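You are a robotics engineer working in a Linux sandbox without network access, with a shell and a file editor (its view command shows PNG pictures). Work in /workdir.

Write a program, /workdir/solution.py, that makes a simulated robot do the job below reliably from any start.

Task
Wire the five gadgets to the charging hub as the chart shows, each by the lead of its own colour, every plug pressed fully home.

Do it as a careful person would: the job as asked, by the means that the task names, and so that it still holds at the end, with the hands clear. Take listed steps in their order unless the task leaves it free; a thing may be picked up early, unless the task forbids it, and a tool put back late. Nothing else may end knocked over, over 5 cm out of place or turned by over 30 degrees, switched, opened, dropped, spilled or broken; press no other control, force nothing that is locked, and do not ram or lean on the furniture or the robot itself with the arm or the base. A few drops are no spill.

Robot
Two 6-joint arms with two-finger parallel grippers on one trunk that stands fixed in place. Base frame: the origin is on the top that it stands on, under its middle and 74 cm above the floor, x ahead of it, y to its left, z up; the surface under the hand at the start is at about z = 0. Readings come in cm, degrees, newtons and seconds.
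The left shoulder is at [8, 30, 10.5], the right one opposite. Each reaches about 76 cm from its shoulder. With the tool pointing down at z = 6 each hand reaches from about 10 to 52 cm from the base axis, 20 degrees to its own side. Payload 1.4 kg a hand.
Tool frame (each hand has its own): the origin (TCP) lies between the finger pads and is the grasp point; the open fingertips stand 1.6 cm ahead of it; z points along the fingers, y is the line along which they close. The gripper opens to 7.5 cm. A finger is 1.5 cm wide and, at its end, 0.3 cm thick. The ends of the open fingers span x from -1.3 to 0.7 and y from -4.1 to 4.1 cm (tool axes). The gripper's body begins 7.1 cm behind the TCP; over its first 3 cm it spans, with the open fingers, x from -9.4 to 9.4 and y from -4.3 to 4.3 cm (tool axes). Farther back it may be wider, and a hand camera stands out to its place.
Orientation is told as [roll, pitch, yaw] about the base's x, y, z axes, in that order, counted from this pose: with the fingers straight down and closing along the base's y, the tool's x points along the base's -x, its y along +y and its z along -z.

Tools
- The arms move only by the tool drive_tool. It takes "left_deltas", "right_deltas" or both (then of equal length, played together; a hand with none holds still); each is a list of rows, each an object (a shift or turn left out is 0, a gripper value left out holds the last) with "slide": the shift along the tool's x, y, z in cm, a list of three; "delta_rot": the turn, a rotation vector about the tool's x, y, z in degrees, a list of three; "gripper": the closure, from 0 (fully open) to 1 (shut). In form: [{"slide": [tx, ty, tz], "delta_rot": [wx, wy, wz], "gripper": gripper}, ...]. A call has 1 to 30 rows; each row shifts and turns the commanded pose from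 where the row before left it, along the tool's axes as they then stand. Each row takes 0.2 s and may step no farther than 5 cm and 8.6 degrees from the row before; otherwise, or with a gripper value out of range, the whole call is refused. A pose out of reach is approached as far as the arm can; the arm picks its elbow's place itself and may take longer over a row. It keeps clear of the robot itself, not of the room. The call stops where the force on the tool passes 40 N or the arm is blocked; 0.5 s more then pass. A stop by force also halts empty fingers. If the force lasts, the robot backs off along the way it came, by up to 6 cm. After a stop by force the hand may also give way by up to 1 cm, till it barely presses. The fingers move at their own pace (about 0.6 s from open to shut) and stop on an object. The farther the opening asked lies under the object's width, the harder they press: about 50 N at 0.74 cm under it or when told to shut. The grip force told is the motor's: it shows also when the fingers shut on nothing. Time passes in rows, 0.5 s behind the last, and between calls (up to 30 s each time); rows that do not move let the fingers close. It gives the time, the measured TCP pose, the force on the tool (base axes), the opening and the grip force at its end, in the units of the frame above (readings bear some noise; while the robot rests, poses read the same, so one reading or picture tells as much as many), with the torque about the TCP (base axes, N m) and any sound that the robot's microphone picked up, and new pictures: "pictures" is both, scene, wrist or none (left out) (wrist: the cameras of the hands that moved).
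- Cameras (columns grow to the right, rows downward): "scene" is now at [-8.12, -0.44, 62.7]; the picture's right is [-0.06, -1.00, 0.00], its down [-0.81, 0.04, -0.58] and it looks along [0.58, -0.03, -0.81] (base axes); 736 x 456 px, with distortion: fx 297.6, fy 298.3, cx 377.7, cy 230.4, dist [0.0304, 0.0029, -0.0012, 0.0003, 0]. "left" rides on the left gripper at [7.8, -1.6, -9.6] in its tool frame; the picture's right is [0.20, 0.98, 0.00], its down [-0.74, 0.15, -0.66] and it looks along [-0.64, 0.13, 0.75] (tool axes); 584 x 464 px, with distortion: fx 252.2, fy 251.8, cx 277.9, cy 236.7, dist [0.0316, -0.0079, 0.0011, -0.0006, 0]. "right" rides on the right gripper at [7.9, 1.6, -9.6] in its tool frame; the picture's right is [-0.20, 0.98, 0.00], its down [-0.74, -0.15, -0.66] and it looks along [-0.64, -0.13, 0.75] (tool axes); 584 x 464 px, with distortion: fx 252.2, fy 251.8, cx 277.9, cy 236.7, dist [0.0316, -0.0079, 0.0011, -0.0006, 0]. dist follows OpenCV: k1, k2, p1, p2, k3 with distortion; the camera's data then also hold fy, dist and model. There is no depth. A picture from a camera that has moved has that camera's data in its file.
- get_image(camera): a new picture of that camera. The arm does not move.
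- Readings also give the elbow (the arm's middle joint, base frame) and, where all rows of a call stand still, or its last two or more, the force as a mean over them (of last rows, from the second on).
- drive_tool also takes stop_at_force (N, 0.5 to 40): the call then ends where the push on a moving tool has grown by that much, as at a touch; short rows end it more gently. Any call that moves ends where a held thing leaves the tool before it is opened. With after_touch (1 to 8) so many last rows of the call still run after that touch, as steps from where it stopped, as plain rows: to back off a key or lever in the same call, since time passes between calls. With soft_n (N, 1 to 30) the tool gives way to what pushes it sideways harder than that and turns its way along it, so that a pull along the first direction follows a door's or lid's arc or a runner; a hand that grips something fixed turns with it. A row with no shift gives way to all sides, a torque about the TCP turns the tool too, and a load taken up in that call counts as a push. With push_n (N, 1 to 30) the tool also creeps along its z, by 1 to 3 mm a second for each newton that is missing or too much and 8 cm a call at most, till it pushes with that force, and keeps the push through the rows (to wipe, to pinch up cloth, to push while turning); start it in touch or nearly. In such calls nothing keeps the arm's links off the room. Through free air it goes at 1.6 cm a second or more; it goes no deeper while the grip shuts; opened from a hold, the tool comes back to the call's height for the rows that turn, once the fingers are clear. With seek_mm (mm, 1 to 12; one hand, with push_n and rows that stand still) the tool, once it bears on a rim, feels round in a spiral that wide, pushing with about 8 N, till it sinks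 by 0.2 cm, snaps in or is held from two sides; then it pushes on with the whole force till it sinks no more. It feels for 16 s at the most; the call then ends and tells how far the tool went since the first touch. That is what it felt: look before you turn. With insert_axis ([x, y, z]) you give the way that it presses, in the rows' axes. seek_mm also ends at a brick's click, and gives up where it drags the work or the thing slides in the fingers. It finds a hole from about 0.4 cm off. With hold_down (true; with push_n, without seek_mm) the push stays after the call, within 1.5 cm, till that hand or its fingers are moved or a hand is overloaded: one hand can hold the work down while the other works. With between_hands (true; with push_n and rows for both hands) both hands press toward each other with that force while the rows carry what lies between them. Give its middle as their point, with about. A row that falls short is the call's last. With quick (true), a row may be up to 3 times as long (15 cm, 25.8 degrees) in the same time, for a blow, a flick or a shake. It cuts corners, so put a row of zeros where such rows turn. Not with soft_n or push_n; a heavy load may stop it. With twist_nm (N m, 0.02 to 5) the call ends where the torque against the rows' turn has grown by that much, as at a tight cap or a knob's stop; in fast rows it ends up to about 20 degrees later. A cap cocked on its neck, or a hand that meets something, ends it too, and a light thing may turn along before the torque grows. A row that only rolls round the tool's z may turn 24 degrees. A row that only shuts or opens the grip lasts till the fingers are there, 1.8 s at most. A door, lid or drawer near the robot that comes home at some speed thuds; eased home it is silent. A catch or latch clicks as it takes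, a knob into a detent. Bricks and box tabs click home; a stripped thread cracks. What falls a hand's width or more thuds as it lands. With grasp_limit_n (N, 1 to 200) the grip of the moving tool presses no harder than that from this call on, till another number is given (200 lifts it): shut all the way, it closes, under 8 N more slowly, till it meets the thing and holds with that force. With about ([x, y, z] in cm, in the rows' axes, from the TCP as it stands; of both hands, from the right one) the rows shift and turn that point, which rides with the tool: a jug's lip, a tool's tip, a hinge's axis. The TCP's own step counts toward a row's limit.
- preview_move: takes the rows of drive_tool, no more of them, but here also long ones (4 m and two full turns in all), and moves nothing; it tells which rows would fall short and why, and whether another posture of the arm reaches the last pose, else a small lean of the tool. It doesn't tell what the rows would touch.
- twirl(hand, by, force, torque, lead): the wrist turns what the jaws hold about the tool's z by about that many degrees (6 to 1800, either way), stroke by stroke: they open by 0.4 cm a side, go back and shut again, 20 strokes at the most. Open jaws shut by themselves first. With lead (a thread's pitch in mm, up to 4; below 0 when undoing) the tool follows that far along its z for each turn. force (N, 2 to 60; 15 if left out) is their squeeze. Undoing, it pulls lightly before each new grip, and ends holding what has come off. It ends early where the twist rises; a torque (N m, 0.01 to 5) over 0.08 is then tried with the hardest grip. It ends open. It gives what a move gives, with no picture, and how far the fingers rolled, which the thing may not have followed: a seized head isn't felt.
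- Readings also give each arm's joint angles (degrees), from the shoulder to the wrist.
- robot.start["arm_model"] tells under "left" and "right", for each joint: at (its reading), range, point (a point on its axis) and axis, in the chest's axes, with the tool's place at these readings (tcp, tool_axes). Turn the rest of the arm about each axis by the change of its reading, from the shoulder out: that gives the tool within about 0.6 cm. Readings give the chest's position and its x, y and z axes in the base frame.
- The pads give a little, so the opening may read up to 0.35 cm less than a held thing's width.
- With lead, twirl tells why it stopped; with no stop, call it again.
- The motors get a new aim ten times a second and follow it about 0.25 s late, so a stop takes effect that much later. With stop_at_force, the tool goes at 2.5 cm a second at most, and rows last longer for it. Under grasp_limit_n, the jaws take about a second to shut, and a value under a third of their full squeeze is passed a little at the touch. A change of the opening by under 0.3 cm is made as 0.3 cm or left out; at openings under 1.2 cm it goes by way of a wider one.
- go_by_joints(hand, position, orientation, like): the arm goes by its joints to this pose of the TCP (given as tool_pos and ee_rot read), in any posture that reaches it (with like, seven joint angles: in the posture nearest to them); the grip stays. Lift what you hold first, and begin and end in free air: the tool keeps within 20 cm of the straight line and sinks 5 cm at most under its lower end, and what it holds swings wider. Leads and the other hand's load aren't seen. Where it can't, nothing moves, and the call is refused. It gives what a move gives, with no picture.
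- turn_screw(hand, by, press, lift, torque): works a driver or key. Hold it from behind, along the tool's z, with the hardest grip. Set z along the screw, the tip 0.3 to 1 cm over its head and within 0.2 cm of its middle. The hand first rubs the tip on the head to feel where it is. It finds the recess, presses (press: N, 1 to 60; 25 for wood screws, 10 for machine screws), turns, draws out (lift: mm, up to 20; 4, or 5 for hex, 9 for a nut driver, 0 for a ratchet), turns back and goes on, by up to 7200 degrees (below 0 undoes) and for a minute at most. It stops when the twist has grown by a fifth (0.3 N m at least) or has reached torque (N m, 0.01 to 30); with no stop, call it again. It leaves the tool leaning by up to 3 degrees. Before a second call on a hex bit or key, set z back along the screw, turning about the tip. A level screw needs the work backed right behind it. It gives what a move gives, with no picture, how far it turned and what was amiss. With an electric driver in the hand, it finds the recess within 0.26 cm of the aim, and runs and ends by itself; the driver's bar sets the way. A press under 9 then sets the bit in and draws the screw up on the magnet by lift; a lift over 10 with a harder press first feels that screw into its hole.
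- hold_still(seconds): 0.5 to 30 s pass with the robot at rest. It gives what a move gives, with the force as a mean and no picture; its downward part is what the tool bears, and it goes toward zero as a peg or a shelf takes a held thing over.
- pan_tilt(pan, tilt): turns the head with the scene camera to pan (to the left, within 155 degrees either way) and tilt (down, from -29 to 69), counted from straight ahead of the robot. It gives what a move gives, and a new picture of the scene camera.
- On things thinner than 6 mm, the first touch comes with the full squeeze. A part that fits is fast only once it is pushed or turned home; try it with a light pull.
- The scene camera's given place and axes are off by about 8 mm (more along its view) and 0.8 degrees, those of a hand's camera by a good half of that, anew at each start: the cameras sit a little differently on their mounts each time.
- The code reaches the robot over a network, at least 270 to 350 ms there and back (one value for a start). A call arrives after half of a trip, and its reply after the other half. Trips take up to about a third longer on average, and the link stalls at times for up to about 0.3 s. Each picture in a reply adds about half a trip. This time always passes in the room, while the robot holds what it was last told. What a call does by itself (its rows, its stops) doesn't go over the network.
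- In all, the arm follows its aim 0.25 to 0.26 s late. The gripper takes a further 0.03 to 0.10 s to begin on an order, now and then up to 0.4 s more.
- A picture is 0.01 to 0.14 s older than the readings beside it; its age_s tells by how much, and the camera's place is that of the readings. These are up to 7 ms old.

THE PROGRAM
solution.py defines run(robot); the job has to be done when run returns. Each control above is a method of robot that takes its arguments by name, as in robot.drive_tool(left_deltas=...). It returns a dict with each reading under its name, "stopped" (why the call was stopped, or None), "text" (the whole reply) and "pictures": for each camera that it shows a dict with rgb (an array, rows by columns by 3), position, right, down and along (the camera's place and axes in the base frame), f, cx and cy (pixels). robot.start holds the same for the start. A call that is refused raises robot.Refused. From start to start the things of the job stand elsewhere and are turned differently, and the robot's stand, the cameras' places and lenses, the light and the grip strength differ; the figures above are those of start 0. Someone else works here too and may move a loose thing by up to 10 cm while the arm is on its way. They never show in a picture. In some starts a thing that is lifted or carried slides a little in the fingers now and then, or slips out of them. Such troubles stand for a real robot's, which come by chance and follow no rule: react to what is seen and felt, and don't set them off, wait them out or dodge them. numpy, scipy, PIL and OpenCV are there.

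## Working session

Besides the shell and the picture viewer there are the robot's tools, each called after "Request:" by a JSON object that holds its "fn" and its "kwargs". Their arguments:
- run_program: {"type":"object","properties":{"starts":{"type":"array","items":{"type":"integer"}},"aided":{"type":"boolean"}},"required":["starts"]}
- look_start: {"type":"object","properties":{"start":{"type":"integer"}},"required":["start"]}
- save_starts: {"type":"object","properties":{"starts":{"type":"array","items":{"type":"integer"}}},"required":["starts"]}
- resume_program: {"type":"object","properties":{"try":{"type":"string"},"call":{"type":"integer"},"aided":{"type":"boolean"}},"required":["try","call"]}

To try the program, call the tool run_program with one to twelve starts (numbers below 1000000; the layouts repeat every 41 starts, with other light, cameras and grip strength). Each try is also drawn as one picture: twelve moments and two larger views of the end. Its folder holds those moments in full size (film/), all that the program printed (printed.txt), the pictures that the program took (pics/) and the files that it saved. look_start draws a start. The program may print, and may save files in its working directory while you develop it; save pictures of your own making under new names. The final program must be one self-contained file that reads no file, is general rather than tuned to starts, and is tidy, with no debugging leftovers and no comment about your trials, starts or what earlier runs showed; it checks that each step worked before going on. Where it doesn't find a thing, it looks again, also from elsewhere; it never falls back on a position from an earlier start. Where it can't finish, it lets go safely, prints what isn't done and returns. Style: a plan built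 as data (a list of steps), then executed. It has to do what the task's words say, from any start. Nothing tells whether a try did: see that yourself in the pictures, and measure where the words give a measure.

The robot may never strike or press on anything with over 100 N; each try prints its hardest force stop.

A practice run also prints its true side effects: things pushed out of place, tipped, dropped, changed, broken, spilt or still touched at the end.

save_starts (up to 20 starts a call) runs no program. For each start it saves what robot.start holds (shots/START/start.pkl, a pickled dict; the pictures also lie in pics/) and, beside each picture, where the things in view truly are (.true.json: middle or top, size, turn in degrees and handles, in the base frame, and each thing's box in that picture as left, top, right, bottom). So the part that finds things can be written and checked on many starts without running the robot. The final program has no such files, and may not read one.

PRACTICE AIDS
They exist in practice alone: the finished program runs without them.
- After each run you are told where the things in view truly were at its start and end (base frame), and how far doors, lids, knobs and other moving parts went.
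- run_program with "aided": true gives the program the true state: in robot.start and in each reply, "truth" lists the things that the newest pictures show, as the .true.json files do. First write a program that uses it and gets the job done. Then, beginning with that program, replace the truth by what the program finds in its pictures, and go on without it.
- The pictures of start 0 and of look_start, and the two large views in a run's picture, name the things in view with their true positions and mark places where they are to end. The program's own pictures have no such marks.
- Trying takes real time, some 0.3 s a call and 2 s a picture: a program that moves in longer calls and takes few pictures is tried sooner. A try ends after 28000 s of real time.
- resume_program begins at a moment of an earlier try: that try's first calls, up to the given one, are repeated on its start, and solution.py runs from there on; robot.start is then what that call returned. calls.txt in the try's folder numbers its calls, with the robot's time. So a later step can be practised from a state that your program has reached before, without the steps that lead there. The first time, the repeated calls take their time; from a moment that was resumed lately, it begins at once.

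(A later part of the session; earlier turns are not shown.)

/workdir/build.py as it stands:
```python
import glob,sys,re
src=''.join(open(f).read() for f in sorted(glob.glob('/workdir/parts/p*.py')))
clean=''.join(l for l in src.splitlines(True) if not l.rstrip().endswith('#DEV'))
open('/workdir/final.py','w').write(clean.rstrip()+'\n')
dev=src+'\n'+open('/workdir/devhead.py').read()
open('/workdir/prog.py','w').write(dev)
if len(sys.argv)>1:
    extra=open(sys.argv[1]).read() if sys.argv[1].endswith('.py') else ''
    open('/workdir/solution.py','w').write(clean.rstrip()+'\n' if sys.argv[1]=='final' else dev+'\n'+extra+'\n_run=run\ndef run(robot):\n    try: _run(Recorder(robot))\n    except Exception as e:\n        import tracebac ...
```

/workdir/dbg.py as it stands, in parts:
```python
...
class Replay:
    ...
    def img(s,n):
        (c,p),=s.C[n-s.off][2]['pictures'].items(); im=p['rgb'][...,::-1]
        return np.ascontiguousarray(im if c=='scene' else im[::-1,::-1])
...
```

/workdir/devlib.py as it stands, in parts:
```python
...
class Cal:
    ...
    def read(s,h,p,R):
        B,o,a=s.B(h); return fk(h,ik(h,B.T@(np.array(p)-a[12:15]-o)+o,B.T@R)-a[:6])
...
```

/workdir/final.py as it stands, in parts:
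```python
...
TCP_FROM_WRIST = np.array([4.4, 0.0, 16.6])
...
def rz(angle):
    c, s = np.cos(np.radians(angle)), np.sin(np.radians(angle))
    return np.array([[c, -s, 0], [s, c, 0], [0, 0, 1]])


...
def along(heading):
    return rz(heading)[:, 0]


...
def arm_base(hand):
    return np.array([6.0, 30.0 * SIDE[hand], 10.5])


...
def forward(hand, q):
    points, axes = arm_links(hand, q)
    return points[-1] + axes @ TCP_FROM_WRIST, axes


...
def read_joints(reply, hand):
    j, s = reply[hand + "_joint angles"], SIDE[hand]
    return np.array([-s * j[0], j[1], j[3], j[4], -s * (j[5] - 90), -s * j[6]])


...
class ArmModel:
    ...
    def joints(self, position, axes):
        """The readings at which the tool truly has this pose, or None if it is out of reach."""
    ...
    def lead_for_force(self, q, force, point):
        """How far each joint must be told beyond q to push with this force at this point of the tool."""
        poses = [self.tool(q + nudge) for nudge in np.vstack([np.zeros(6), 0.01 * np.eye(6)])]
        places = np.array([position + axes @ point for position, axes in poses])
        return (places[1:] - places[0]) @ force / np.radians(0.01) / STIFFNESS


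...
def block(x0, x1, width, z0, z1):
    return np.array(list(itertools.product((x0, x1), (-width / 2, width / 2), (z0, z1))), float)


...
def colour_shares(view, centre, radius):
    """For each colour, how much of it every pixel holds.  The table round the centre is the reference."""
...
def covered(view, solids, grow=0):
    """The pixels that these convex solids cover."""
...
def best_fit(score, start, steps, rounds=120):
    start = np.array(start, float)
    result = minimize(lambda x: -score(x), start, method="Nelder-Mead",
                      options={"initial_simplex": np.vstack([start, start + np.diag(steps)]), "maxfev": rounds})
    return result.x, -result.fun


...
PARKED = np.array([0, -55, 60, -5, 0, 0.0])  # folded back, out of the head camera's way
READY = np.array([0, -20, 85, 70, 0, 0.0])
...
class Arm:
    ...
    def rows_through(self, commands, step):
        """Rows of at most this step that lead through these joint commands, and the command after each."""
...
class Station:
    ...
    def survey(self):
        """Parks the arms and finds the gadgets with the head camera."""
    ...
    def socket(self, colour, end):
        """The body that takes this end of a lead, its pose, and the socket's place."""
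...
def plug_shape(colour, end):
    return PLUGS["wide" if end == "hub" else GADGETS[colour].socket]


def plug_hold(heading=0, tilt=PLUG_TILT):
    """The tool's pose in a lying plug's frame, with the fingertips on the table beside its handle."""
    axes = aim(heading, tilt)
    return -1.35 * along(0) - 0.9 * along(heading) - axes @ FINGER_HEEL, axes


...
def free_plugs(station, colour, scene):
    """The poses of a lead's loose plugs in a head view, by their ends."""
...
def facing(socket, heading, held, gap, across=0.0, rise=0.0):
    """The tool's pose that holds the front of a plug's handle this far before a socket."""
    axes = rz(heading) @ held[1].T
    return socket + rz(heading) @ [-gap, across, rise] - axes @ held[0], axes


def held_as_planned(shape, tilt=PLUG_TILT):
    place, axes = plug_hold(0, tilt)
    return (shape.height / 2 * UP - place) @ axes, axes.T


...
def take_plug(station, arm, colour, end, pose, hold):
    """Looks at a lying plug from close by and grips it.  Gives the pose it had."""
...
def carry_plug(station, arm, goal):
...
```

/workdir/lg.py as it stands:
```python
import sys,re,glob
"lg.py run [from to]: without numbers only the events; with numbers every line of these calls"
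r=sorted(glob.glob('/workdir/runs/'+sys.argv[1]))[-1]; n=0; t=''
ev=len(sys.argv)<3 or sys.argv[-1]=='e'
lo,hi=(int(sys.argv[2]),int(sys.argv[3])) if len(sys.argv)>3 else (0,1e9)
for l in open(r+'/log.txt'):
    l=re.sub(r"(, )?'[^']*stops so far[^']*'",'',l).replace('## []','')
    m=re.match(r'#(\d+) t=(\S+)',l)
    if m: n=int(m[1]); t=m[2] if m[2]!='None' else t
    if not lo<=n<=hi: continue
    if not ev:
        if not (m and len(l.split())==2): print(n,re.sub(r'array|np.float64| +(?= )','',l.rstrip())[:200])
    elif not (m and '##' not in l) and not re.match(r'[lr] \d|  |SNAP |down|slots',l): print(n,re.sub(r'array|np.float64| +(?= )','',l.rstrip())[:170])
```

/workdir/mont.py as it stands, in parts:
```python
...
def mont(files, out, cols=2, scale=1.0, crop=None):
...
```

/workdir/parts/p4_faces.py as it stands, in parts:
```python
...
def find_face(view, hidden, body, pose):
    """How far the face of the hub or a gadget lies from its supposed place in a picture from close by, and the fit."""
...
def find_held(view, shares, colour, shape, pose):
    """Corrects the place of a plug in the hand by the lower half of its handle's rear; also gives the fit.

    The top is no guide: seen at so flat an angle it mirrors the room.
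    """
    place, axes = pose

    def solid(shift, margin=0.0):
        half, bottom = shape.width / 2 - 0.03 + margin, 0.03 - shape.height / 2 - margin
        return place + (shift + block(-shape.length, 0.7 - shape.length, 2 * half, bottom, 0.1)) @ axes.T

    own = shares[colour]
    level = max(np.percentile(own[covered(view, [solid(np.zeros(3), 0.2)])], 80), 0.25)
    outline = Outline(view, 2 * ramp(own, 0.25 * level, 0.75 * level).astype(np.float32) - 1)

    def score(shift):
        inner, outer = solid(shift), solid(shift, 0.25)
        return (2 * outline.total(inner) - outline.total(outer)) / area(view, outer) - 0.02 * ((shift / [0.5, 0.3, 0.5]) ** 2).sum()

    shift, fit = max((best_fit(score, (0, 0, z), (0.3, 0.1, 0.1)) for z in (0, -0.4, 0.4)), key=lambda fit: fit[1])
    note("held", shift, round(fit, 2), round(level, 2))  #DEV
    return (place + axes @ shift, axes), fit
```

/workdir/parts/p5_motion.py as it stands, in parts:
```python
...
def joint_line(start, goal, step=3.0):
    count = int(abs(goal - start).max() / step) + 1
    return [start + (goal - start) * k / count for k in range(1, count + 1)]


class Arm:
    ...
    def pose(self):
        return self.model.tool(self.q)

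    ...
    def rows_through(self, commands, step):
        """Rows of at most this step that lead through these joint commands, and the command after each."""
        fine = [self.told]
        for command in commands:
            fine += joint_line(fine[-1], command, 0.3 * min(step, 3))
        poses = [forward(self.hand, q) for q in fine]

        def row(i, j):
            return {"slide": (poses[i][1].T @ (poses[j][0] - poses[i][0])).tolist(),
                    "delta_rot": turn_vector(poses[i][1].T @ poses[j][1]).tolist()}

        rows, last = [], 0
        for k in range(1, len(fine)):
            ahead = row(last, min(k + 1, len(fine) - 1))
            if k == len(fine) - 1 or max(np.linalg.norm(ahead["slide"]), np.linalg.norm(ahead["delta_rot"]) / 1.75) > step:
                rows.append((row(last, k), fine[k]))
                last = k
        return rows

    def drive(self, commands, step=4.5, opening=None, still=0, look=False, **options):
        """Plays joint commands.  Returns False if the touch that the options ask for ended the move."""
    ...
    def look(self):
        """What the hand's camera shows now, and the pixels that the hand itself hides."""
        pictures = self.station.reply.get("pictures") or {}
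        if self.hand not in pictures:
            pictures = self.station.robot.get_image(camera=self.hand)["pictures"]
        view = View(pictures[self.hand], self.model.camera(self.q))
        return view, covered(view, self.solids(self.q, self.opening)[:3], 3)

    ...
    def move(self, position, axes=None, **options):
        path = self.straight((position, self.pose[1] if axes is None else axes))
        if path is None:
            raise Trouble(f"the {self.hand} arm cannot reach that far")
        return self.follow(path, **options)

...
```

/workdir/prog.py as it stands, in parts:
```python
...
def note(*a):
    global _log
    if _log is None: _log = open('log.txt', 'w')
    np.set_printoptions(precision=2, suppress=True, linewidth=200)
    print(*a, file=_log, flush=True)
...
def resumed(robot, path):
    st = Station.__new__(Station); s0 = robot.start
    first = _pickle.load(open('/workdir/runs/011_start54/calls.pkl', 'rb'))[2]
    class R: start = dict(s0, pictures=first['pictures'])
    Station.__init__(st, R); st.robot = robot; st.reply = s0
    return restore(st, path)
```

```bash
cd /workdir && python3 lg.py 015_start0 100 260 e | cut -c1-200
```

```text
102 close look [36.6 -5.64 38.09] [([-0.08, 0.36, -1.38], 1.0, 1.82)]
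105 width 1.7 1.8
105 tilt 42.139560554920806
106 held [0.25 0.02 0.03] 0.76 0.83
106 SEEN far -20 by picture [-5.98 -0.21 0.5 ] by readings [-6.22 -0.11 0.57] 0.58 [-2.1 -2.4 -0.7]
107 held [0.32 0. 0.03] 0.73 0.75
107 SEEN far 0 by picture [-5.63 -0.03 0.85] by readings [-5.63 -0.03 0.85] 0.55 [2.6 1.3 0. ]
108 held [ 0.1 -0.01 -0.06] 0.71 0.82
108 SEEN near by picture [-1.24 0.26 0.06] by readings [-1.24 0.26 0.06] 0.57 [-2.2 -2.2 0.9]
110 ready (0, 0) [-0.26 -0.05 -0.06]
111 held [ 0.07 -0.01 -0.03] 0.71 0.82
111 SEEN touch by picture [0.34 0.14 0.18] by readings [0.42 0.12 0.19] 0.59 [-3.5 1. 0.6]
112 RESULT (0, 0) False [ 0.81 -0.08 0.33] [-22.6 -2.5 0.2]
115 held [-0.03 0.02 0. ] 0.67 0.82
115 SEEN near by picture [-1.16 -0.05 0.04] by readings [-1.16 -0.05 0.04] 0.58 [-1.5 -1.7 -0.4]
119 ready (0, 0.2) [-0.12 0.23 0.49]
120 held [ 0.06 -0.01 -0.01] 0.73 0.82
120 SEEN touch by picture [0.32 0.28 0.43] by readings [0.35 0.2 0.47] 0.61 [-2.6 1.5 1.5]
121 RESULT (0, 0.2) False [0.76 0.09 0.67] [-22.6 -2.4 -0.8]
124 held [ 0.09 -0.03 0. ] 0.69 0.81
124 SEEN near by picture [-1.13 -0.3 -0.37] by readings [-1.13 -0.3 -0.37] 0.55 [-2.8 -2.2 -0.4]
128 ready (0, -0.2) [-0.1 0.06 -0.1 ]
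129 held [-0.08 0.02 0.01] 0.72 0.83
129 SEEN touch by picture [ 0.44 -0.02 0.05] by readings [ 0.52 -0.02 0.13] 0.59 [-3.8 -2.9 0.6]
130 #130 t=315.7 ## ['heard: snap']
130 RESULT (0, -0.2) True [ 1.68 -0.26 0.29] [-18.8 -5. -1.8]
131 held [ 0.13 0.01 -0.04] 0.69 0.85
131 SEEN home by picture [ 1.33 -0.12 0.03] by readings [1.13 0.12 0.15] 0.61 [ 0.3 -0.6 -2.4]
136 #136 t=326.2 ## ['heard: pop']
136 popped -18
138 held [ 0.04 0.02 -0.06] 0.63 0.82
138 SEEN near by picture [-1.1 -0.03 -0.19] by readings [-1.1 -0.03 -0.19] 0.57 [-2.3 -1.2 -0.4]
141 ready (0.2, 0) [-0.23 0.21 0.02]
142 held [ 0.14 0.01 -0.02] 0.69 0.81
142 SEEN touch by picture [0.47 0.03 0.24] by readings [0.42 0. 0.28] 0.6 [-3.4 -1.5 0.2]
143 RESULT (0.2, 0) False [ 0.88 -0.19 0.45] [-22.7 -2.4 -0.3]
146 held [ 0.12 -0. -0.01] 0.65 0.81
146 SEEN near by picture [-1.05 -0.04 -0.16] by readings [-1.05 -0.04 -0.16] 0.56 [-1.3 -2.6 -1.1]
150 ready (-0.2, 0) [-0.18 -0.06 -0.09]
151 held [ 0.09 -0.04 -0.05] 0.6 0.79
151 SEEN touch by picture [ 0.56 -0.17 0.31] by readings [ 0.6 -0.23 0.39] 0.59 [-0.1 1.6 -0.8]
152 RESULT (-0.2, 0) False [ 1. -0.42 0.49] [-21.7 -1.4 -1.9]
155 held [-0.04 0.02 -0.02] 0.69 0.8
155 SEEN near by picture [-1.06 -0.02 0.11] by readings [-1.06 -0.02 0.11] 0.57 [-1.6 -0.9 -0.1]
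159 ready (0, 0.35) [-0.3 0.07 0.35]
160 held [ 0.04 -0.04 -0.04] 0.71 0.81
160 SEEN touch by picture [0.52 0.23 0.78] by readings [0.48 0.26 0.87] 0.59 [-3.8 -0.8 0.4]
161 RESULT (0, 0.35) False [0.86 0.08 0.99] [-21.6 -3.5 -1. ]
164 held [ 0.09 -0.03 -0.03] 0.66 0.81
164 SEEN near by picture [-0.74 0.1 0.01] by readings [-0.74 0.1 0.01] 0.57 [-2. -1.3 0.2]
168 ready (0, -0.35) [-0.27 -0.17 -0.5 ]
169 held [ 0.05 -0.01 -0.01] 0.7 0.81
169 SEEN touch by picture [0.65 0.18 0.27] by readings [0.66 0.11 0.29] 0.6 [-2.3 0.5 1.1]
170 RESULT (0, -0.35) False [ 1.13 -0.07 0.43] [-21.2 -2.5 -1.8]
173 held [ 0.06 -0.03 -0.01] 0.7 0.8
173 SEEN near by picture [-0.96 0.11 0.14] by readings [-0.96 0.11 0.14] 0.57 [-1.9 -1.6 -0.8]
177 ready (0.35, 0) [-0.18 0.55 0.33]
178 held [ 0.13 0.03 -0.03] 0.69 0.8
178 SEEN touch by picture [0.67 0.3 0.47] by readings [0.72 0.41 0.64] 0.6 [-0.4 0.3 1.3]
179 RESULT (0.35, 0) False [1.13 0.16 0.7 ] [-22.8 -3. -0.7]
182 held [0.07 0.01 0. ] 0.63 0.81
182 SEEN near by picture [-1.04 -0.15 -0.16] by readings [-1.04 -0.15 -0.16] 0.56 [-2.1 -2.5 0.3]
186 ready (-0.35, 0) [-0.27 -0.44 -0. ]
187 held [-0.03 0. 0. ] 0.67 0.83
187 SEEN touch by picture [ 0.75 -0.16 0.6 ] by readings [ 0.82 -0.15 0.72] 0.61 [-2.1 0.8 1.3]
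188 RESULT (-0.35, 0) False [ 1.22 -0.32 0.88] [-22.3 -1.9 -1.1]
191 held [ 0.05 -0.04 -0.02] 0.63 0.79
191 SEEN near by picture [-0.95 -0.02 -0.06] by readings [-0.95 -0.02 -0.06] 0.57 [-2. -2. 0.2]
195 ready (0.3, 0.4) [-0.38 0.29 0.3 ]
196 held [ 0.07 0.01 -0.04] 0.69 0.8
196 SEEN touch by picture [0.88 0.32 0.92] by readings [0.87 0.29 0.99] 0.61 [-3.4 -2.4 0.5]
197 dither 2.5 [0.3 0.59] [0.86 0.28 1.07] [-0.1 1. -0.1]
198 dither 2.5 [0.06 0.4 ] [0.9 0.19 1.05] [ 1.2 2.6 -0.6]
199 dither 2.5 [0.3 0.1] [0.8 0.28 0.66] [-1.2 -1.1 -0.4]
200 dither 2.5 [0.65 0.4 ] [0.76 0.41 0.75] [-3.3 -3.2 -1.2]
201 dither 2.5 [0.3 0.81] [0.89 0.48 1.43] [-0.8 1.2 0.1]
202 dither 2.5 [-0.17 0.4 ] [0.91 0.14 1.19] [0.9 2.3 1.2]
203 dither 2.5 [ 0.3 -0.12] [0.78 0.25 0.53] [-1.5 -0.7 -0.9]
204 dither 2.5 [0.88 0.4 ] [0.73 0.55 0.82] [-2.3 -2.9 -0.3]
205 dither 2.5 [0.3 1.03] [0.9 0.5 1.7] [-0.5 3. 0.9]
206 dither 2.5 [-0.39 0.4 ] [ 0.92 -0.19 0.92] [-1.3 1.7 1.3]
207 dither 2.5 [ 0.3 -0.34] [0.76 0.05 0.16] [-2.5 -3. 0. ]
208 dither 2.5 [1.1 0.4] [0.74 0.81 1. ] [-2.2 -1.3 -0.7]
209 held [ 0.07 0.01 -0.01] 0.68 0.8
209 SEEN dithered by picture [0.84 0.68 0.85] by readings [0.74 0.81 1. ] 0.61 [-2.2 -1.3 -0.7]
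210 RESULT (0.3, 0.4) False [1.29 0.42 1.09] [-20.7 -0.9 -1.8]
213 held [ 0.09 0. -0.04] 0.68 0.81
213 SEEN near by picture [-1.03 -0.05 -0.07] by readings [-1.03 -0.05 -0.07] 0.57 [-2.3 -2.8 -0.3]
217 ready (-0.3, -0.4) [-0.31 -0.23 -0.44]
218 held [-0.08 -0.01 0.03] 0.69 0.83
218 SEEN touch by picture [ 0.91 -0.27 0.13] by readings [ 0.88 -0.29 0.17] 0.59 [-4.8 -2.3 0.5]
219 dither 5 [-0.3 -0.21] [ 0.97 -0.34 0.32] [-3.2 2.5 -0.5]
220 dither 5 [-0.54 -0.4 ] [ 0.99 -0.32 0.32] [-2.8 3. 0.5]
221 dither 5 [-0.3 -0.7] [ 0.91 -0.25 0.21] [-5.4 -2.8 -1. ]
222 dither 5 [ 0.05 -0.4 ] [ 0.88 -0.26 0.2 ] [-3.5 -3. -0.7]
223 dither 5 [-0.3 0.01] [ 0.96 -0.32 0.37] [-3. 1.5 -1.2]
224 dither 5 [-0.77 -0.4 ] [ 1.01 -0.39 0.59] [-3.1 2.2 0.1]
225 dither 5 [-0.3 -0.92] [ 0.95 -0.36 0.17] [-5.2 -4.3 0.6]
226 dither 5 [ 0.28 -0.4 ] [ 0.92 -0.22 0.41] [-4.3 -1.3 -1.9]
227 dither 5 [-0.3 0.23] [ 0.99 -0.38 0.72] [-1.7 3.3 0.7]
228 dither 5 [-0.99 -0.4 ] [ 0.96 -0.46 0.56] [-3.8 0.2 1.6]
229 dither 5 [-0.3 -1.14] [ 0.94 -0.43 -0.05] [-4.6 -3.9 0.7]
230 dither 5 [ 0.5 -0.4] [ 1.02 -0.13 -0.26] [-0.6 -1.7 -6.3]
231 held [ 0.18 -0.01 -0. ] 0.66 0.85
231 SEEN dithered by picture [ 1.03 -0.21 -0.43] by readings [ 1.02 -0.13 -0.26] 0.58 [-0.6 -1.7 -6.3]
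232 RESULT (-0.3, -0.4) False [ 1.65 -0.39 -0.18] [-15.5 2.1 -3.6]
235 held [0.11 0. 0.02] 0.63 0.85
235 SEEN near by picture [ 1.43 -0.19 -0.36] by readings [ 1.43 -0.19 -0.36] 0.59 [12.3 1.4 -9.8]
239 ready (0.25, 0.3) [-0.29 0.3 0.3 ]
240 #240 t=544.1 right ## ['the right tool went since the first touch: [0.21, -0.37, 0.32]']
240 held [-0.16 -0. 0.03] 0.71 0.81
240 SEEN seek by picture [ 0.91 0.53 -0.67] by readings [ 1.51 0.17 -0.72] 0.59 [-13.6 -4.3 2.2]
240 SEEK False None
241 after [ 1.48 0.13 -0.78] [-12.6 -2.4 2.7]
244 held [ 0.08 -0.01 -0.04] 0.65 0.79
244 SEEN near by picture [ 1.05 0.42 -0.44] by readings [ 1.05 0.42 -0.44] 0.56 [-3.8 -0.7 -1.6]
248 ready (-0.3, -0.3) [ 1.08 0.38 -0.35]
249 #249 t=576.9 right ## ['the right tool went since the first touch: [0.05, -0.07, -0.02]']
249 held [-0.11 0.01 0.03] 0.7 0.84
249 SEEN seek by picture [ 1.03 0.7 -0.53] by readings [ 1.22 0.57 -0.62] 0.57 [-14.7 -1.6 5.2]
249 SEEK False None
250 after [ 1.22 0.57 -0.62] [-12.3 -1.6 6.3]
253 held [-0.01 -0.01 0. ] 0.71 0.8
253 SEEN near by picture [1.07 0.09 1.01] by readings [1.07 0.09 1.01] 0.63 [-3.4 -2.3 0.2]
```

```bash
cd /workdir
python3 - <<'EOF'
s=open('/workdir/parts/p5_motion.py').read()
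s=s.replace('''        """Rows of at most this step that lead through these joint commands, and the command after each."""
        fine = [self.told]
        for command in commands:
            fine += joint_line(fine[-1], command, 0.3 * min(step, 3))
''','''        """Rows of at most this step (or, for 0, one a command) through these joint commands, and the command after each."""
        fine = [self.told]
        for command in commands:
            fine += joint_line(fine[-1], command, 0.3 * min(step, 3) or 4)
''')
open('/workdir/parts/p5_motion.py','w').write(s)
s=open('/workdir/parts/p4_faces.py').read()
s=s.replace("return place + (shift + block(","return place + (np.r_[0, shift] + block(").replace("solid(np.zeros(3), 0.2)","solid(np.zeros(2), 0.2)")
s=s.replace("0.02 * ((shift / [0.5, 0.3, 0.5]) ** 2).sum()","0.02 * ((shift / [0.3, 0.5]) ** 2).sum()").replace("best_fit(score, (0, 0, z), (0.3, 0.1, 0.1))","best_fit(score, (0, z), (0.1, 0.1), 60)")
s=s.replace("return (place + axes @ shift, axes), fit","return (place + axes[:, 1:] @ shift, axes), fit")
open('/workdir/parts/p4_faces.py','w').write(s)
EOF
cat > x.py <<'EOF'
def run(robot):
    st = resumed(robot, '/workdir/runs/014_start0/state99.pkl')
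    colour, end = 'green', 'hub'
    st.survey(); pose = free_plugs(st, colour, st.scene)[end]; arm = st.arms[1]
    take_plug(st, arm, colour, end, pose, plug_hold())
    shape = plug_shape(colour, end); body, bpose, socket0 = st.socket(colour, end); hd = bpose[2]
    ax = arm.pose[1]; tilt = np.degrees(np.arctan2(-ax[2, 0], -ax[2, 2])); note('tilt', tilt)
    S = dict(held=held_as_planned(shape, tilt), socket=socket0)
    def tip():
        p, a = arm.pose
        return (p + a @ S['held'][0] + shape.tip * (a @ S['held'][1])[:, 0] - S['socket']) @ rz(hd)
    def measure(update, what):
        view, hidden = arm.look(); p, a = arm.pose
        (place, axes), fit = find_held(view, colour_shares(view, socket0 - [10, 0, 0], 12), colour, shape, (p + a @ S['held'][0], a @ S['held'][1]))
        plug = place + block(-3.6, 0, shape.width, -0.6, 0.6) @ axes.T
        shift, ffit = find_face(view, hidden | covered(view, [plug]), body, bpose)
        if update == 2: S['held'] = ((place - p) @ a, a.T @ axes)
        if update: S['socket'] = socket0 + shift
        note('SEEN', what, 'by picture', tip() + S['socket'] - socket0 - shift, 'by readings', tip(), round(float(ffit), 2), arm.force)
    def at(gap, o=(0, 0)): return facing(S['socket'], hd, S['held'], gap, *o)
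    def cmd(gap, o, f):
        q = arm.model.joints(*at(gap, o))
        return q + (arm.lead[1] + arm.lead[-1]) / 2 + arm.model.lead_for_force(q, f * along(hd), S['held'][0])
    def press(gap, o, f, **k): arm.drive([cmd(gap, o, f)], **k)
    def spiral(o, f, r0, r1, n=24, **k):
        arm.drive([cmd(shape.tip, o + r * along(60 * j)[:2], f) for j, r in enumerate(np.linspace(r0, r1, n))] + [cmd(shape.tip, o, f)], step=0, **k)
    def ramp_up(o, forces):
        n = st.sounds.count('snap')
        for f in forces:
            press(np.clip(shape.tip - tip()[0] + 0.02 * f, 0, shape.tip), o, f, step=1.2, still=1); ok = st.sounds.count('snap') > n
            note('ramp', f, tip(), arm.force)
            if ok: break
        note('RESULT', o, ok); leave(ok)
    def leave(ok):
        if ok:
            press(0, (0, 0), 0, step=2.0, look=True); measure(0, 'home')
            for f in (-12, -15, -18, -21):
                n = st.sounds.count('pop'); press(0.3, (0, 0), f, step=1.5)
                if st.sounds.count('pop') > n: note('popped', f); break
        else: press(shape.tip, (0, 0), -8 if tip()[0] > 0.7 else 0, step=2.0)
        arm.drive([cmd(shape.tip + 1.5, (0, 0), 0)], step=2.0)
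    carry_plug(st, arm, at(5, (0, 1))); measure(2, 'far')
    arm.move(*at(shape.tip + 1.0), step=1.5, look=True); measure(2, 'near')
    press(shape.tip, (0, 0), 2.5, step=0.5, look=True); measure(1, 'touch')
    S['held'] = S['held'][0] - tip()[0] * S['held'][1][:, 0], S['held'][1]; measure(2, 'touch')
    for k, (o, f, r0) in enumerate([((0, 0), 2.5, 0.9), ((0, 0), 2.5, 0.9), ((0.25, 0), 2.5, 0.9), ((0, 0.3), 2.5, 0.9), ((-0.25, -0.25), 2.5, 0.9), ((0.3, 0.3), 4, 1.2), ((-0.3, 0.3), 4, 1.2), ((0, -0.4), 4, 1.2), ((0.4, -0.2), 3, 1.2)]):
        o = np.array(o, float)
        press(shape.tip, o, f, step=0.7); note('TRIAL', o, f, r0, 'touch', tip())
        spiral(o, f, r0, 0.25, look=True); measure(0, 'spiral')
        ramp_up(np.zeros(2) if k else o, (6, 10, 13, 16, 19, 22) if k < 2 else (8, 15, 22))
EOF
python3 build.py x.py && python3 -c "import solution"
```

```text
(no output)
```

Request:
{"fn": "resume_program", "kwargs": {"try": "runs/014_start0", "call": 99}}

```text
start 0: the program ran to its end; ended at 468 s after 83 calls; force stops 0; side effects: green plug a is still touched; picture: runs/016_start0/film.png
truly, at the start (base frame, cm): red lead middle [21.7, 26.8, 0.2]; red small plug middle [23.9, 40.2, 0.6], turned 0.0 degrees; blue lead middle [30.1, 24.4, 0.2]; blue wide plug middle [29.6, 34.5, 0.5], turned -10.0 degrees; blue small plug middle [33.9, 33.6, 0.5], turned -10.0 degrees; white lead middle [24.0, -9.8, 0.2]; white wide plug middle [21.2, -0.1, 0.5], turned 4.0 degrees; white small plug middle [25.6, 0.0, 0.5], turned 4.0 degrees; yellow lead middle [15.7, -26.2, 0.2]; yellow wide plug middle [13.3, -12.3, 0.5], turned 1.0 degrees; yellow small plug middle [17.7, -12.2, 0.6], turned 1.0 degrees; green lead middle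 [35.9, -27.3, 0.2]; green wide plug middle [37.0, -13.8, 0.5], turned 12.0 degrees; green small plug middle [41.3, -13.0, 0.5], turned 12.0 degrees; emergency lantern middle [45.6, -22.6, 7.5], turned -85.0 degrees; pocket radio middle [45.0, 32.5, 4.3], turned -94.0 degrees
truly, at the end (base frame, cm): red lead middle [21.7, 26.8, 0.2]; red wide plug middle [19.5, 40.2, 0.5], turned 0.0 degrees; red small plug middle [23.9, 40.2, 0.6], turned 0.0 degrees; blue lead middle [30.1, 24.4, 0.2]; blue wide plug middle [29.6, 34.5, 0.5], turned -10.0 degrees; blue small plug middle [33.9, 33.6, 0.5], turned -10.0 degrees; white lead middle [24.1, -9.8, 0.2]; white wide plug middle [21.2, -0.1, 0.5], turned 4.0 degrees; white small plug middle [25.6, 0.0, 0.5], turned 4.0 degrees; yellow lead middle [15.4, -26.2, 0.2]; yellow wide plug middle [13.3, -12.3, 0.5], turned 1.0 degrees; yellow small plug middle [15.3, -12.6, 0.6], turned 12.0 degrees; green lead middle [28.9, -10.7, 0.6]; green wide plug middle [41.7, 0.9, 2.6], turned -91.0 degrees; green small plug middle [41.6, -12.8, 0.5], turned -22.0 degrees; wifi router middle [48.1, -12.2, 7.3], turned -90.0 degrees
```

```bash
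cd /workdir && python3 lg.py '016_start0' 100 300 e | cut -c1-200
```

```text
102 close look [36.56 -5.56 41.22] [([0.05, 0.3, -3.75], 0.97, 1.81)]
107 width 1.7 1.8
107 tilt 42.52481388785397
108 held [-0. 0.02] 0.75 0.79
108 SEEN far by picture [-3.9 -0.14 1.09] by readings [-3.9 -0.14 1.09] 0.57 [-0.4 -2.7 0.1]
109 held [0.02 0.02] 0.72 0.81
109 SEEN near by picture [-1.42 0.22 0.17] by readings [-1.42 0.22 0.17] 0.57 [-1.5 -2.3 0.4]
110 held [ 0.01 -0.02] 0.75 0.84
110 SEEN touch by picture [0.12 0.2 0.68] by readings [0.12 0.2 0.68] 0.62 [-4.6 -0.9 0.5]
110 held [0.03 0.01] 0.75 0.84
110 SEEN touch by picture [-0. 0.23 0.69] by readings [-0. 0.23 0.69] 0.62 [-4.6 -0.9 0.5]
111 TRIAL [0. 0.] 2.5 0.9 touch [-0.02 0.21 0.67]
112 held [0.01 0.01] 0.74 0.82
112 SEEN spiral by picture [0.16 0.01 0.11] by readings [ 0.15 -0.04 0.12] 0.6 [-2. -0.1 1. ]
113 ramp 6 [ 0.28 -0.06 0.21] [-4.8 0. -1.1]
114 ramp 10 [ 0.47 -0.07 0.24] [-7.1 -0.6 -1.1]
115 ramp 13 [ 0.63 -0.14 0.24] [-12.2 -0.6 -2.4]
116 ramp 16 [ 0.91 -0.22 0.26] [-11.9 0. -3.7]
117 #117 t=290.6 ## ['heard: snap']
117 ramp 19 [ 1.19 -0.22 0.27] [-19.2 -1. -1.4]
117 RESULT [0. 0.] True
118 held [0. 0.] 0.73 0.8
118 SEEN home by picture [ 0.91 -0.06 0.12] by readings [ 0.85 -0.13 0.14] 0.6 [-1.3 -1.4 -0.2]
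122 #122 t=300.5 ## ['heard: pop']
122 popped -21
124 TRIAL [0. 0.] 2.5 0.9 touch [-0.02 0.11 0.51]
125 held [ 0. -0.] 0.7 0.8
125 SEEN spiral by picture [-0.03 0.18 0.2 ] by readings [0. 0.12 0.21] 0.6 [-3.8 -0.3 0.1]
126 ramp 6 [0.08 0.17 0.3 ] [-7.3 -0.7 -0.3]
127 ramp 10 [0.15 0.07 0.23] [-11.2 -0.9 -1. ]
128 ramp 13 [0.2 0.09 0.31] [-15.3 -0.7 -0.8]
129 ramp 16 [ 0.27 -0. 0.32] [-17.5 -0.2 -0.6]
130 ramp 19 [0.33 0.02 0.39] [-20.6 -0.9 0.1]
131 ramp 22 [ 0.43 -0.04 0.39] [-24.8 -0.3 -1.2]
131 RESULT [0. 0.] False
134 TRIAL [0.25 0. ] 2.5 0.9 touch [0.04 0.23 0.64]
135 held [-0.01 0.01] 0.72 0.77
135 SEEN spiral by picture [-0.03 0.5 0. ] by readings [0.01 0.43 0. ] 0.58 [-2.2 -0.4 -0.5]
136 ramp 8 [0.12 0.38 0.08] [-8.6 1.2 0.9]
137 ramp 15 [0.28 0.34 0.17] [-14.1 2.7 0.5]
138 ramp 22 [0.43 0.29 0.23] [-21.1 1.7 -0.4]
138 RESULT [0. 0.] False
141 TRIAL [0. 0.3] 2.5 0.9 touch [0.01 0.06 0.56]
142 held [ 0.01 -0.01] 0.72 0.82
142 SEEN spiral by picture [0.02 0.2 0.29] by readings [-0.04 0.21 0.35] 0.61 [-2.4 -1.6 -0.4]
143 ramp 8 [0.07 0.11 0.31] [-10. 0.6 -0.2]
144 ramp 15 [0.29 0.02 0.46] [-17. -0.7 1.4]
145 ramp 22 [ 0.41 -0.06 0.47] [-22.1 0.5 0.3]
145 RESULT [0. 0.] False
148 TRIAL [-0.25 -0.25] 2.5 0.9 touch [ 0.02 -0.23 -0.1 ]
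149 held [ 0.01 -0. ] 0.66 0.83
149 SEEN spiral by picture [ 0.26 -0.06 -0.14] by readings [ 0.22 -0.11 -0.07] 0.59 [-2.2 -0.9 -0.7]
150 ramp 8 [ 0.34 -0.16 -0.04] [-5.5 -3.4 -4.5]
151 ramp 15 [ 0.58 -0.18 0.05] [-12.9 0.4 -3.8]
152 ramp 22 [ 0.83 -0.26 0.08] [-20.1 -1.3 -3.7]
152 RESULT [0. 0.] False
155 TRIAL [0.3 0.3] 4 1.2 touch [ 0.46 -0.07 0.01]
156 held [-0. -0.02] 0.67 0.81
156 SEEN spiral by picture [ 0.46 -0.06 -0.12] by readings [ 0.45 -0.1 -0.04] 0.59 [-2.1 0.1 -1.5]
157 ramp 8 [ 0.54 -0.18 -0.04] [-8.5 0.1 1.9]
158 ramp 15 [ 0.72 -0.2 0.08] [-12.3 0.4 -1.5]
159 ramp 22 [ 0.85 -0.29 0.07] [-19.4 0.8 -1.4]
159 RESULT [0. 0.] False
162 TRIAL [-0.3 0.3] 4 1.2 touch [ 0.48 -0.08 0.01]
163 held [ 0.01 -0. ] 0.72 0.8
163 SEEN spiral by picture [ 0.47 -0.06 -0.11] by readings [ 0.49 -0.15 0.02] 0.6 [-1.3 1.2 -2.8]
164 ramp 8 [ 0.57 -0.11 -0.01] [-9. -2.1 -2.4]
165 ramp 15 [ 0.69 -0.18 0.08] [-14.9 -2.5 -1.9]
166 ramp 22 [ 0.92 -0.29 0.12] [-18.1 1. -4.4]
166 RESULT [0. 0.] False
169 TRIAL [ 0. -0.4] 4 1.2 touch [ 0.55 -0.12 -0.03]
170 held [ 0.01 -0.01] 0.69 0.8
170 SEEN spiral by picture [ 0.54 -0.06 -0.09] by readings [ 0.53 -0.14 -0.09] 0.6 [-3.7 -0.9 1. ]
171 ramp 8 [ 0.64 -0.19 -0.06] [-9.2 -0.9 -0.8]
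172 ramp 15 [ 0.79 -0.19 0.08] [-13.7 -0.3 -1.5]
173 ramp 22 [ 0.92 -0.3 0.1 ] [-19.3 -1. -3.1]
173 RESULT [0. 0.] False
176 TRIAL [ 0.4 -0.2] 3 1.2 touch [ 0.5 -0.03 -0.03]
177 held [0. 0.] 0.67 0.78
177 SEEN spiral by picture [ 0.57 -0.06 -0.09] by readings [ 0.52 -0.1 -0.03] 0.6 [-2.1 -0.5 0. ]
178 ramp 8 [ 0.66 -0.12 0.03] [-8.4 1. 0.8]
179 ramp 15 [ 0.81 -0.25 0.02] [-13.8 -0.1 -0.2]
180 ramp 22 [ 0.96 -0.31 0.13] [-20.7 0.3 0.8]
180 RESULT [0. 0.] False
```

```bash
cd /workdir
python3 - <<'EOF'
from dbg import *
R=Replay('014_start0'); st=R.at(501); arm=st.arms[1]
for a,b in ((PARKED,READY),(READY,PARKED)):
    arm.told=a; rows=arm.rows_through([b],4.5); qs=[a]+[q for _,q in rows]
    ps=[forward('right',q) for q in qs]
    w=[(p-ax@TCP_FROM_WRIST-arm_base('right'))[0] for p,ax in ps]; print(np.round(w,2))
# joints after each fold / unfold
for i,(name,k,r) in enumerate(R.C):
    if name=='go_by_joints' and i+1<len(R.C):
        h=k['hand']; print(i+R.off,h,read_joints(r,h),read_joints(R.C[i+1][2],h), r[h+'_tool_pos'])
EOF
```

```text
[-23.47 -20.94 -18.4  -15.86 -13.34 -10.84  -8.38  -5.97  -3.62  -1.35   0.84   2.94   4.94   6.84   8.62  10.29  11.85  13.29  14.61  15.81  16.9   17.87]
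[ 17.87  16.9   15.81  14.61  13.29  11.85  10.29   8.62   6.84   4.94   2.94   0.84  -1.35  -3.62  -5.97  -8.38 -10.84 -13.34 -15.86 -18.4  -20.94 -23.47]
56 left [  0.2 -19.6  85.6  69.5   0.2   0.4] [  0.3 -54.6  60.7  -4.7   0.1  -0.3] [32.77, 30.03, 30.59]
83 right [  0.  -19.8  85.4  69.6  -0.1  -0.1] [  0.  -54.9  61.   -5.    0.2   0.1] [32.7, -29.98, 30.75]
98 right [  0.1 -19.7  85.2  69.5   0.2   0.4] [  0.  -54.8  60.8  -5.1   0.1   0. ] [32.78, -29.97, 30.86]
193 right [  0.1 -19.4  85.2  69.6   0.1   0.2] [  0.3 -54.4  60.   -4.2   0.2  -0.1] [32.85, -29.97, 30.74]
219 left [ -0.  -20.6  85.8  69.4  -0.2  -0.6] [  0.2 -54.5  60.4  -4.7  -0.   -0.5] [32.48, 30.01, 30.92]
264 left [ -0.2 -19.5  85.4  69.7  -0.4  -0.3] [ -0.2 -54.7  60.6  -4.5   0.1   0.3] [32.76, 29.97, 30.67]
361 right [  0.2 -19.9  85.4  69.7   0.3   0.4] [ -0.4 -54.4  59.8  -4.   -0.2   0.2] [32.64, -29.95, 30.76]
377 right [  0.2 -19.6  85.4  69.5   0.4   0.5] [  0.1 -54.4  59.9  -4.1   0.2  -0.4] [32.82, -29.96, 30.72]
403 left [  0.4 -20.4  85.8  69.4   0.4   0.3] [  0.2 -54.4  60.3  -4.6   0.1  -0.3] [32.49, 30.09, 30.86]
499 left [ -0.  -19.8  85.3  69.5  -0.1  -0.5] [  0.2 -54.7  60.9  -4.8   0.1  -0.4] [32.73, 30.02, 30.85]
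517 right [  0.  -19.7  85.5  70.    0.7   0. ] [  0.4 -54.4  60.1  -4.5   0.1  -0.2] [32.58, -30.2, 30.61]
615 right [  0.6 -19.6  84.9  69.8   0.9   0.4] [  0.1 -54.3  60.2  -4.5   0.2   0. ] [32.72, -29.93, 30.93]
713 right [  0.2 -19.8  85.1  69.5   0.4   0.4] [ -0.3 -54.8  60.8  -4.5   0.1   0. ] [32.75, -30.0, 30.95]
728 right [  0.4 -19.6  84.6  69.7   0.7   0.6] [  0.  -54.9  60.8  -5.2   0.2  -0.2] [32.81, -29.96, 31.18]
756 left [ -0.  -20.6  85.8  69.2  -0.1  -0.3] [  0.3 -54.6  61.   -5.    0.2  -0.3] [32.53, 30.02, 30.93]
764 right [  0.4 -19.8  85.7  69.6  -0.1   0. ] [ -0.2 -54.7  60.6  -4.6   0.1   0. ] [32.7, -29.81, 30.63]
780 left [ -0.6 -19.7  85.5  69.5  -0.8  -0.7] [  0.2 -54.6  60.2  -4.5   0.4  -0.3] [32.73, 29.89, 30.65]
793 left [  0.1 -19.5  85.4  69.5   0.1  -0.1] [ -0.1 -54.6  60.2  -4.6   0.2  -0. ] [32.87, 30.04, 30.66]
809 left [  0.1 -19.4  84.1  69.7   0.1  -0.2] [ -0.  -54.4  60.1  -4.5   0.2  -0.1] [32.91, 30.04, 31.34]
824 right [  0.2 -19.6  85.4  69.4   0.4   0.5] [ -0.1 -54.7  60.4  -4.6  -0.1  -0.1] [32.84, -29.97, 30.7]
918 left [ -0.  -19.4  85.2  69.9  -0.2  -0.5] [  0.3 -54.7  60.6  -4.4   0.2  -0.2] [32.74, 30.0, 30.63]
```

```bash
cd /workdir && python3 - <<'EOF'
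from dbg import *
R=Replay('015_start0'); R.snaps=[99]; import shutil; shutil.copy('runs/014_start0/state99.pkl','runs/015_start0/state99.pkl')
Q=Replay('014_start0')
a=cv2.resize(R.img(106)[40:400,80:520],None,fx=1.5,fy=1.5,interpolation=cv2.INTER_CUBIC)
b=cv2.resize(Q.img(195)[90:250,330:530],None,fx=3.3,fy=3.3,interpolation=cv2.INTER_CUBIC)
c=cv2.resize(Q.img(715)[90:250,330:530],None,fx=3.3,fy=3.3,interpolation=cv2.INTER_CUBIC)
mont([a,b,c,Q.img(920)],'v/a.png',cols=2)
EOF
python3 lg.py 014_start0 195 195 | grep plugs;python3 lg.py 014_start0 715 715 | grep plugs
```

```text
195  plugs green [([39.8, 1.5, 37.7], 0.93, 1.79), ([43.4, -14.4, -97.9], 0.08, 1.02)]
715  plugs green [([41.2, 2.0, 40.9], 0.92, 1.83), ([44.4, -12.0, 62.2], 0.13, 0.97)]
```

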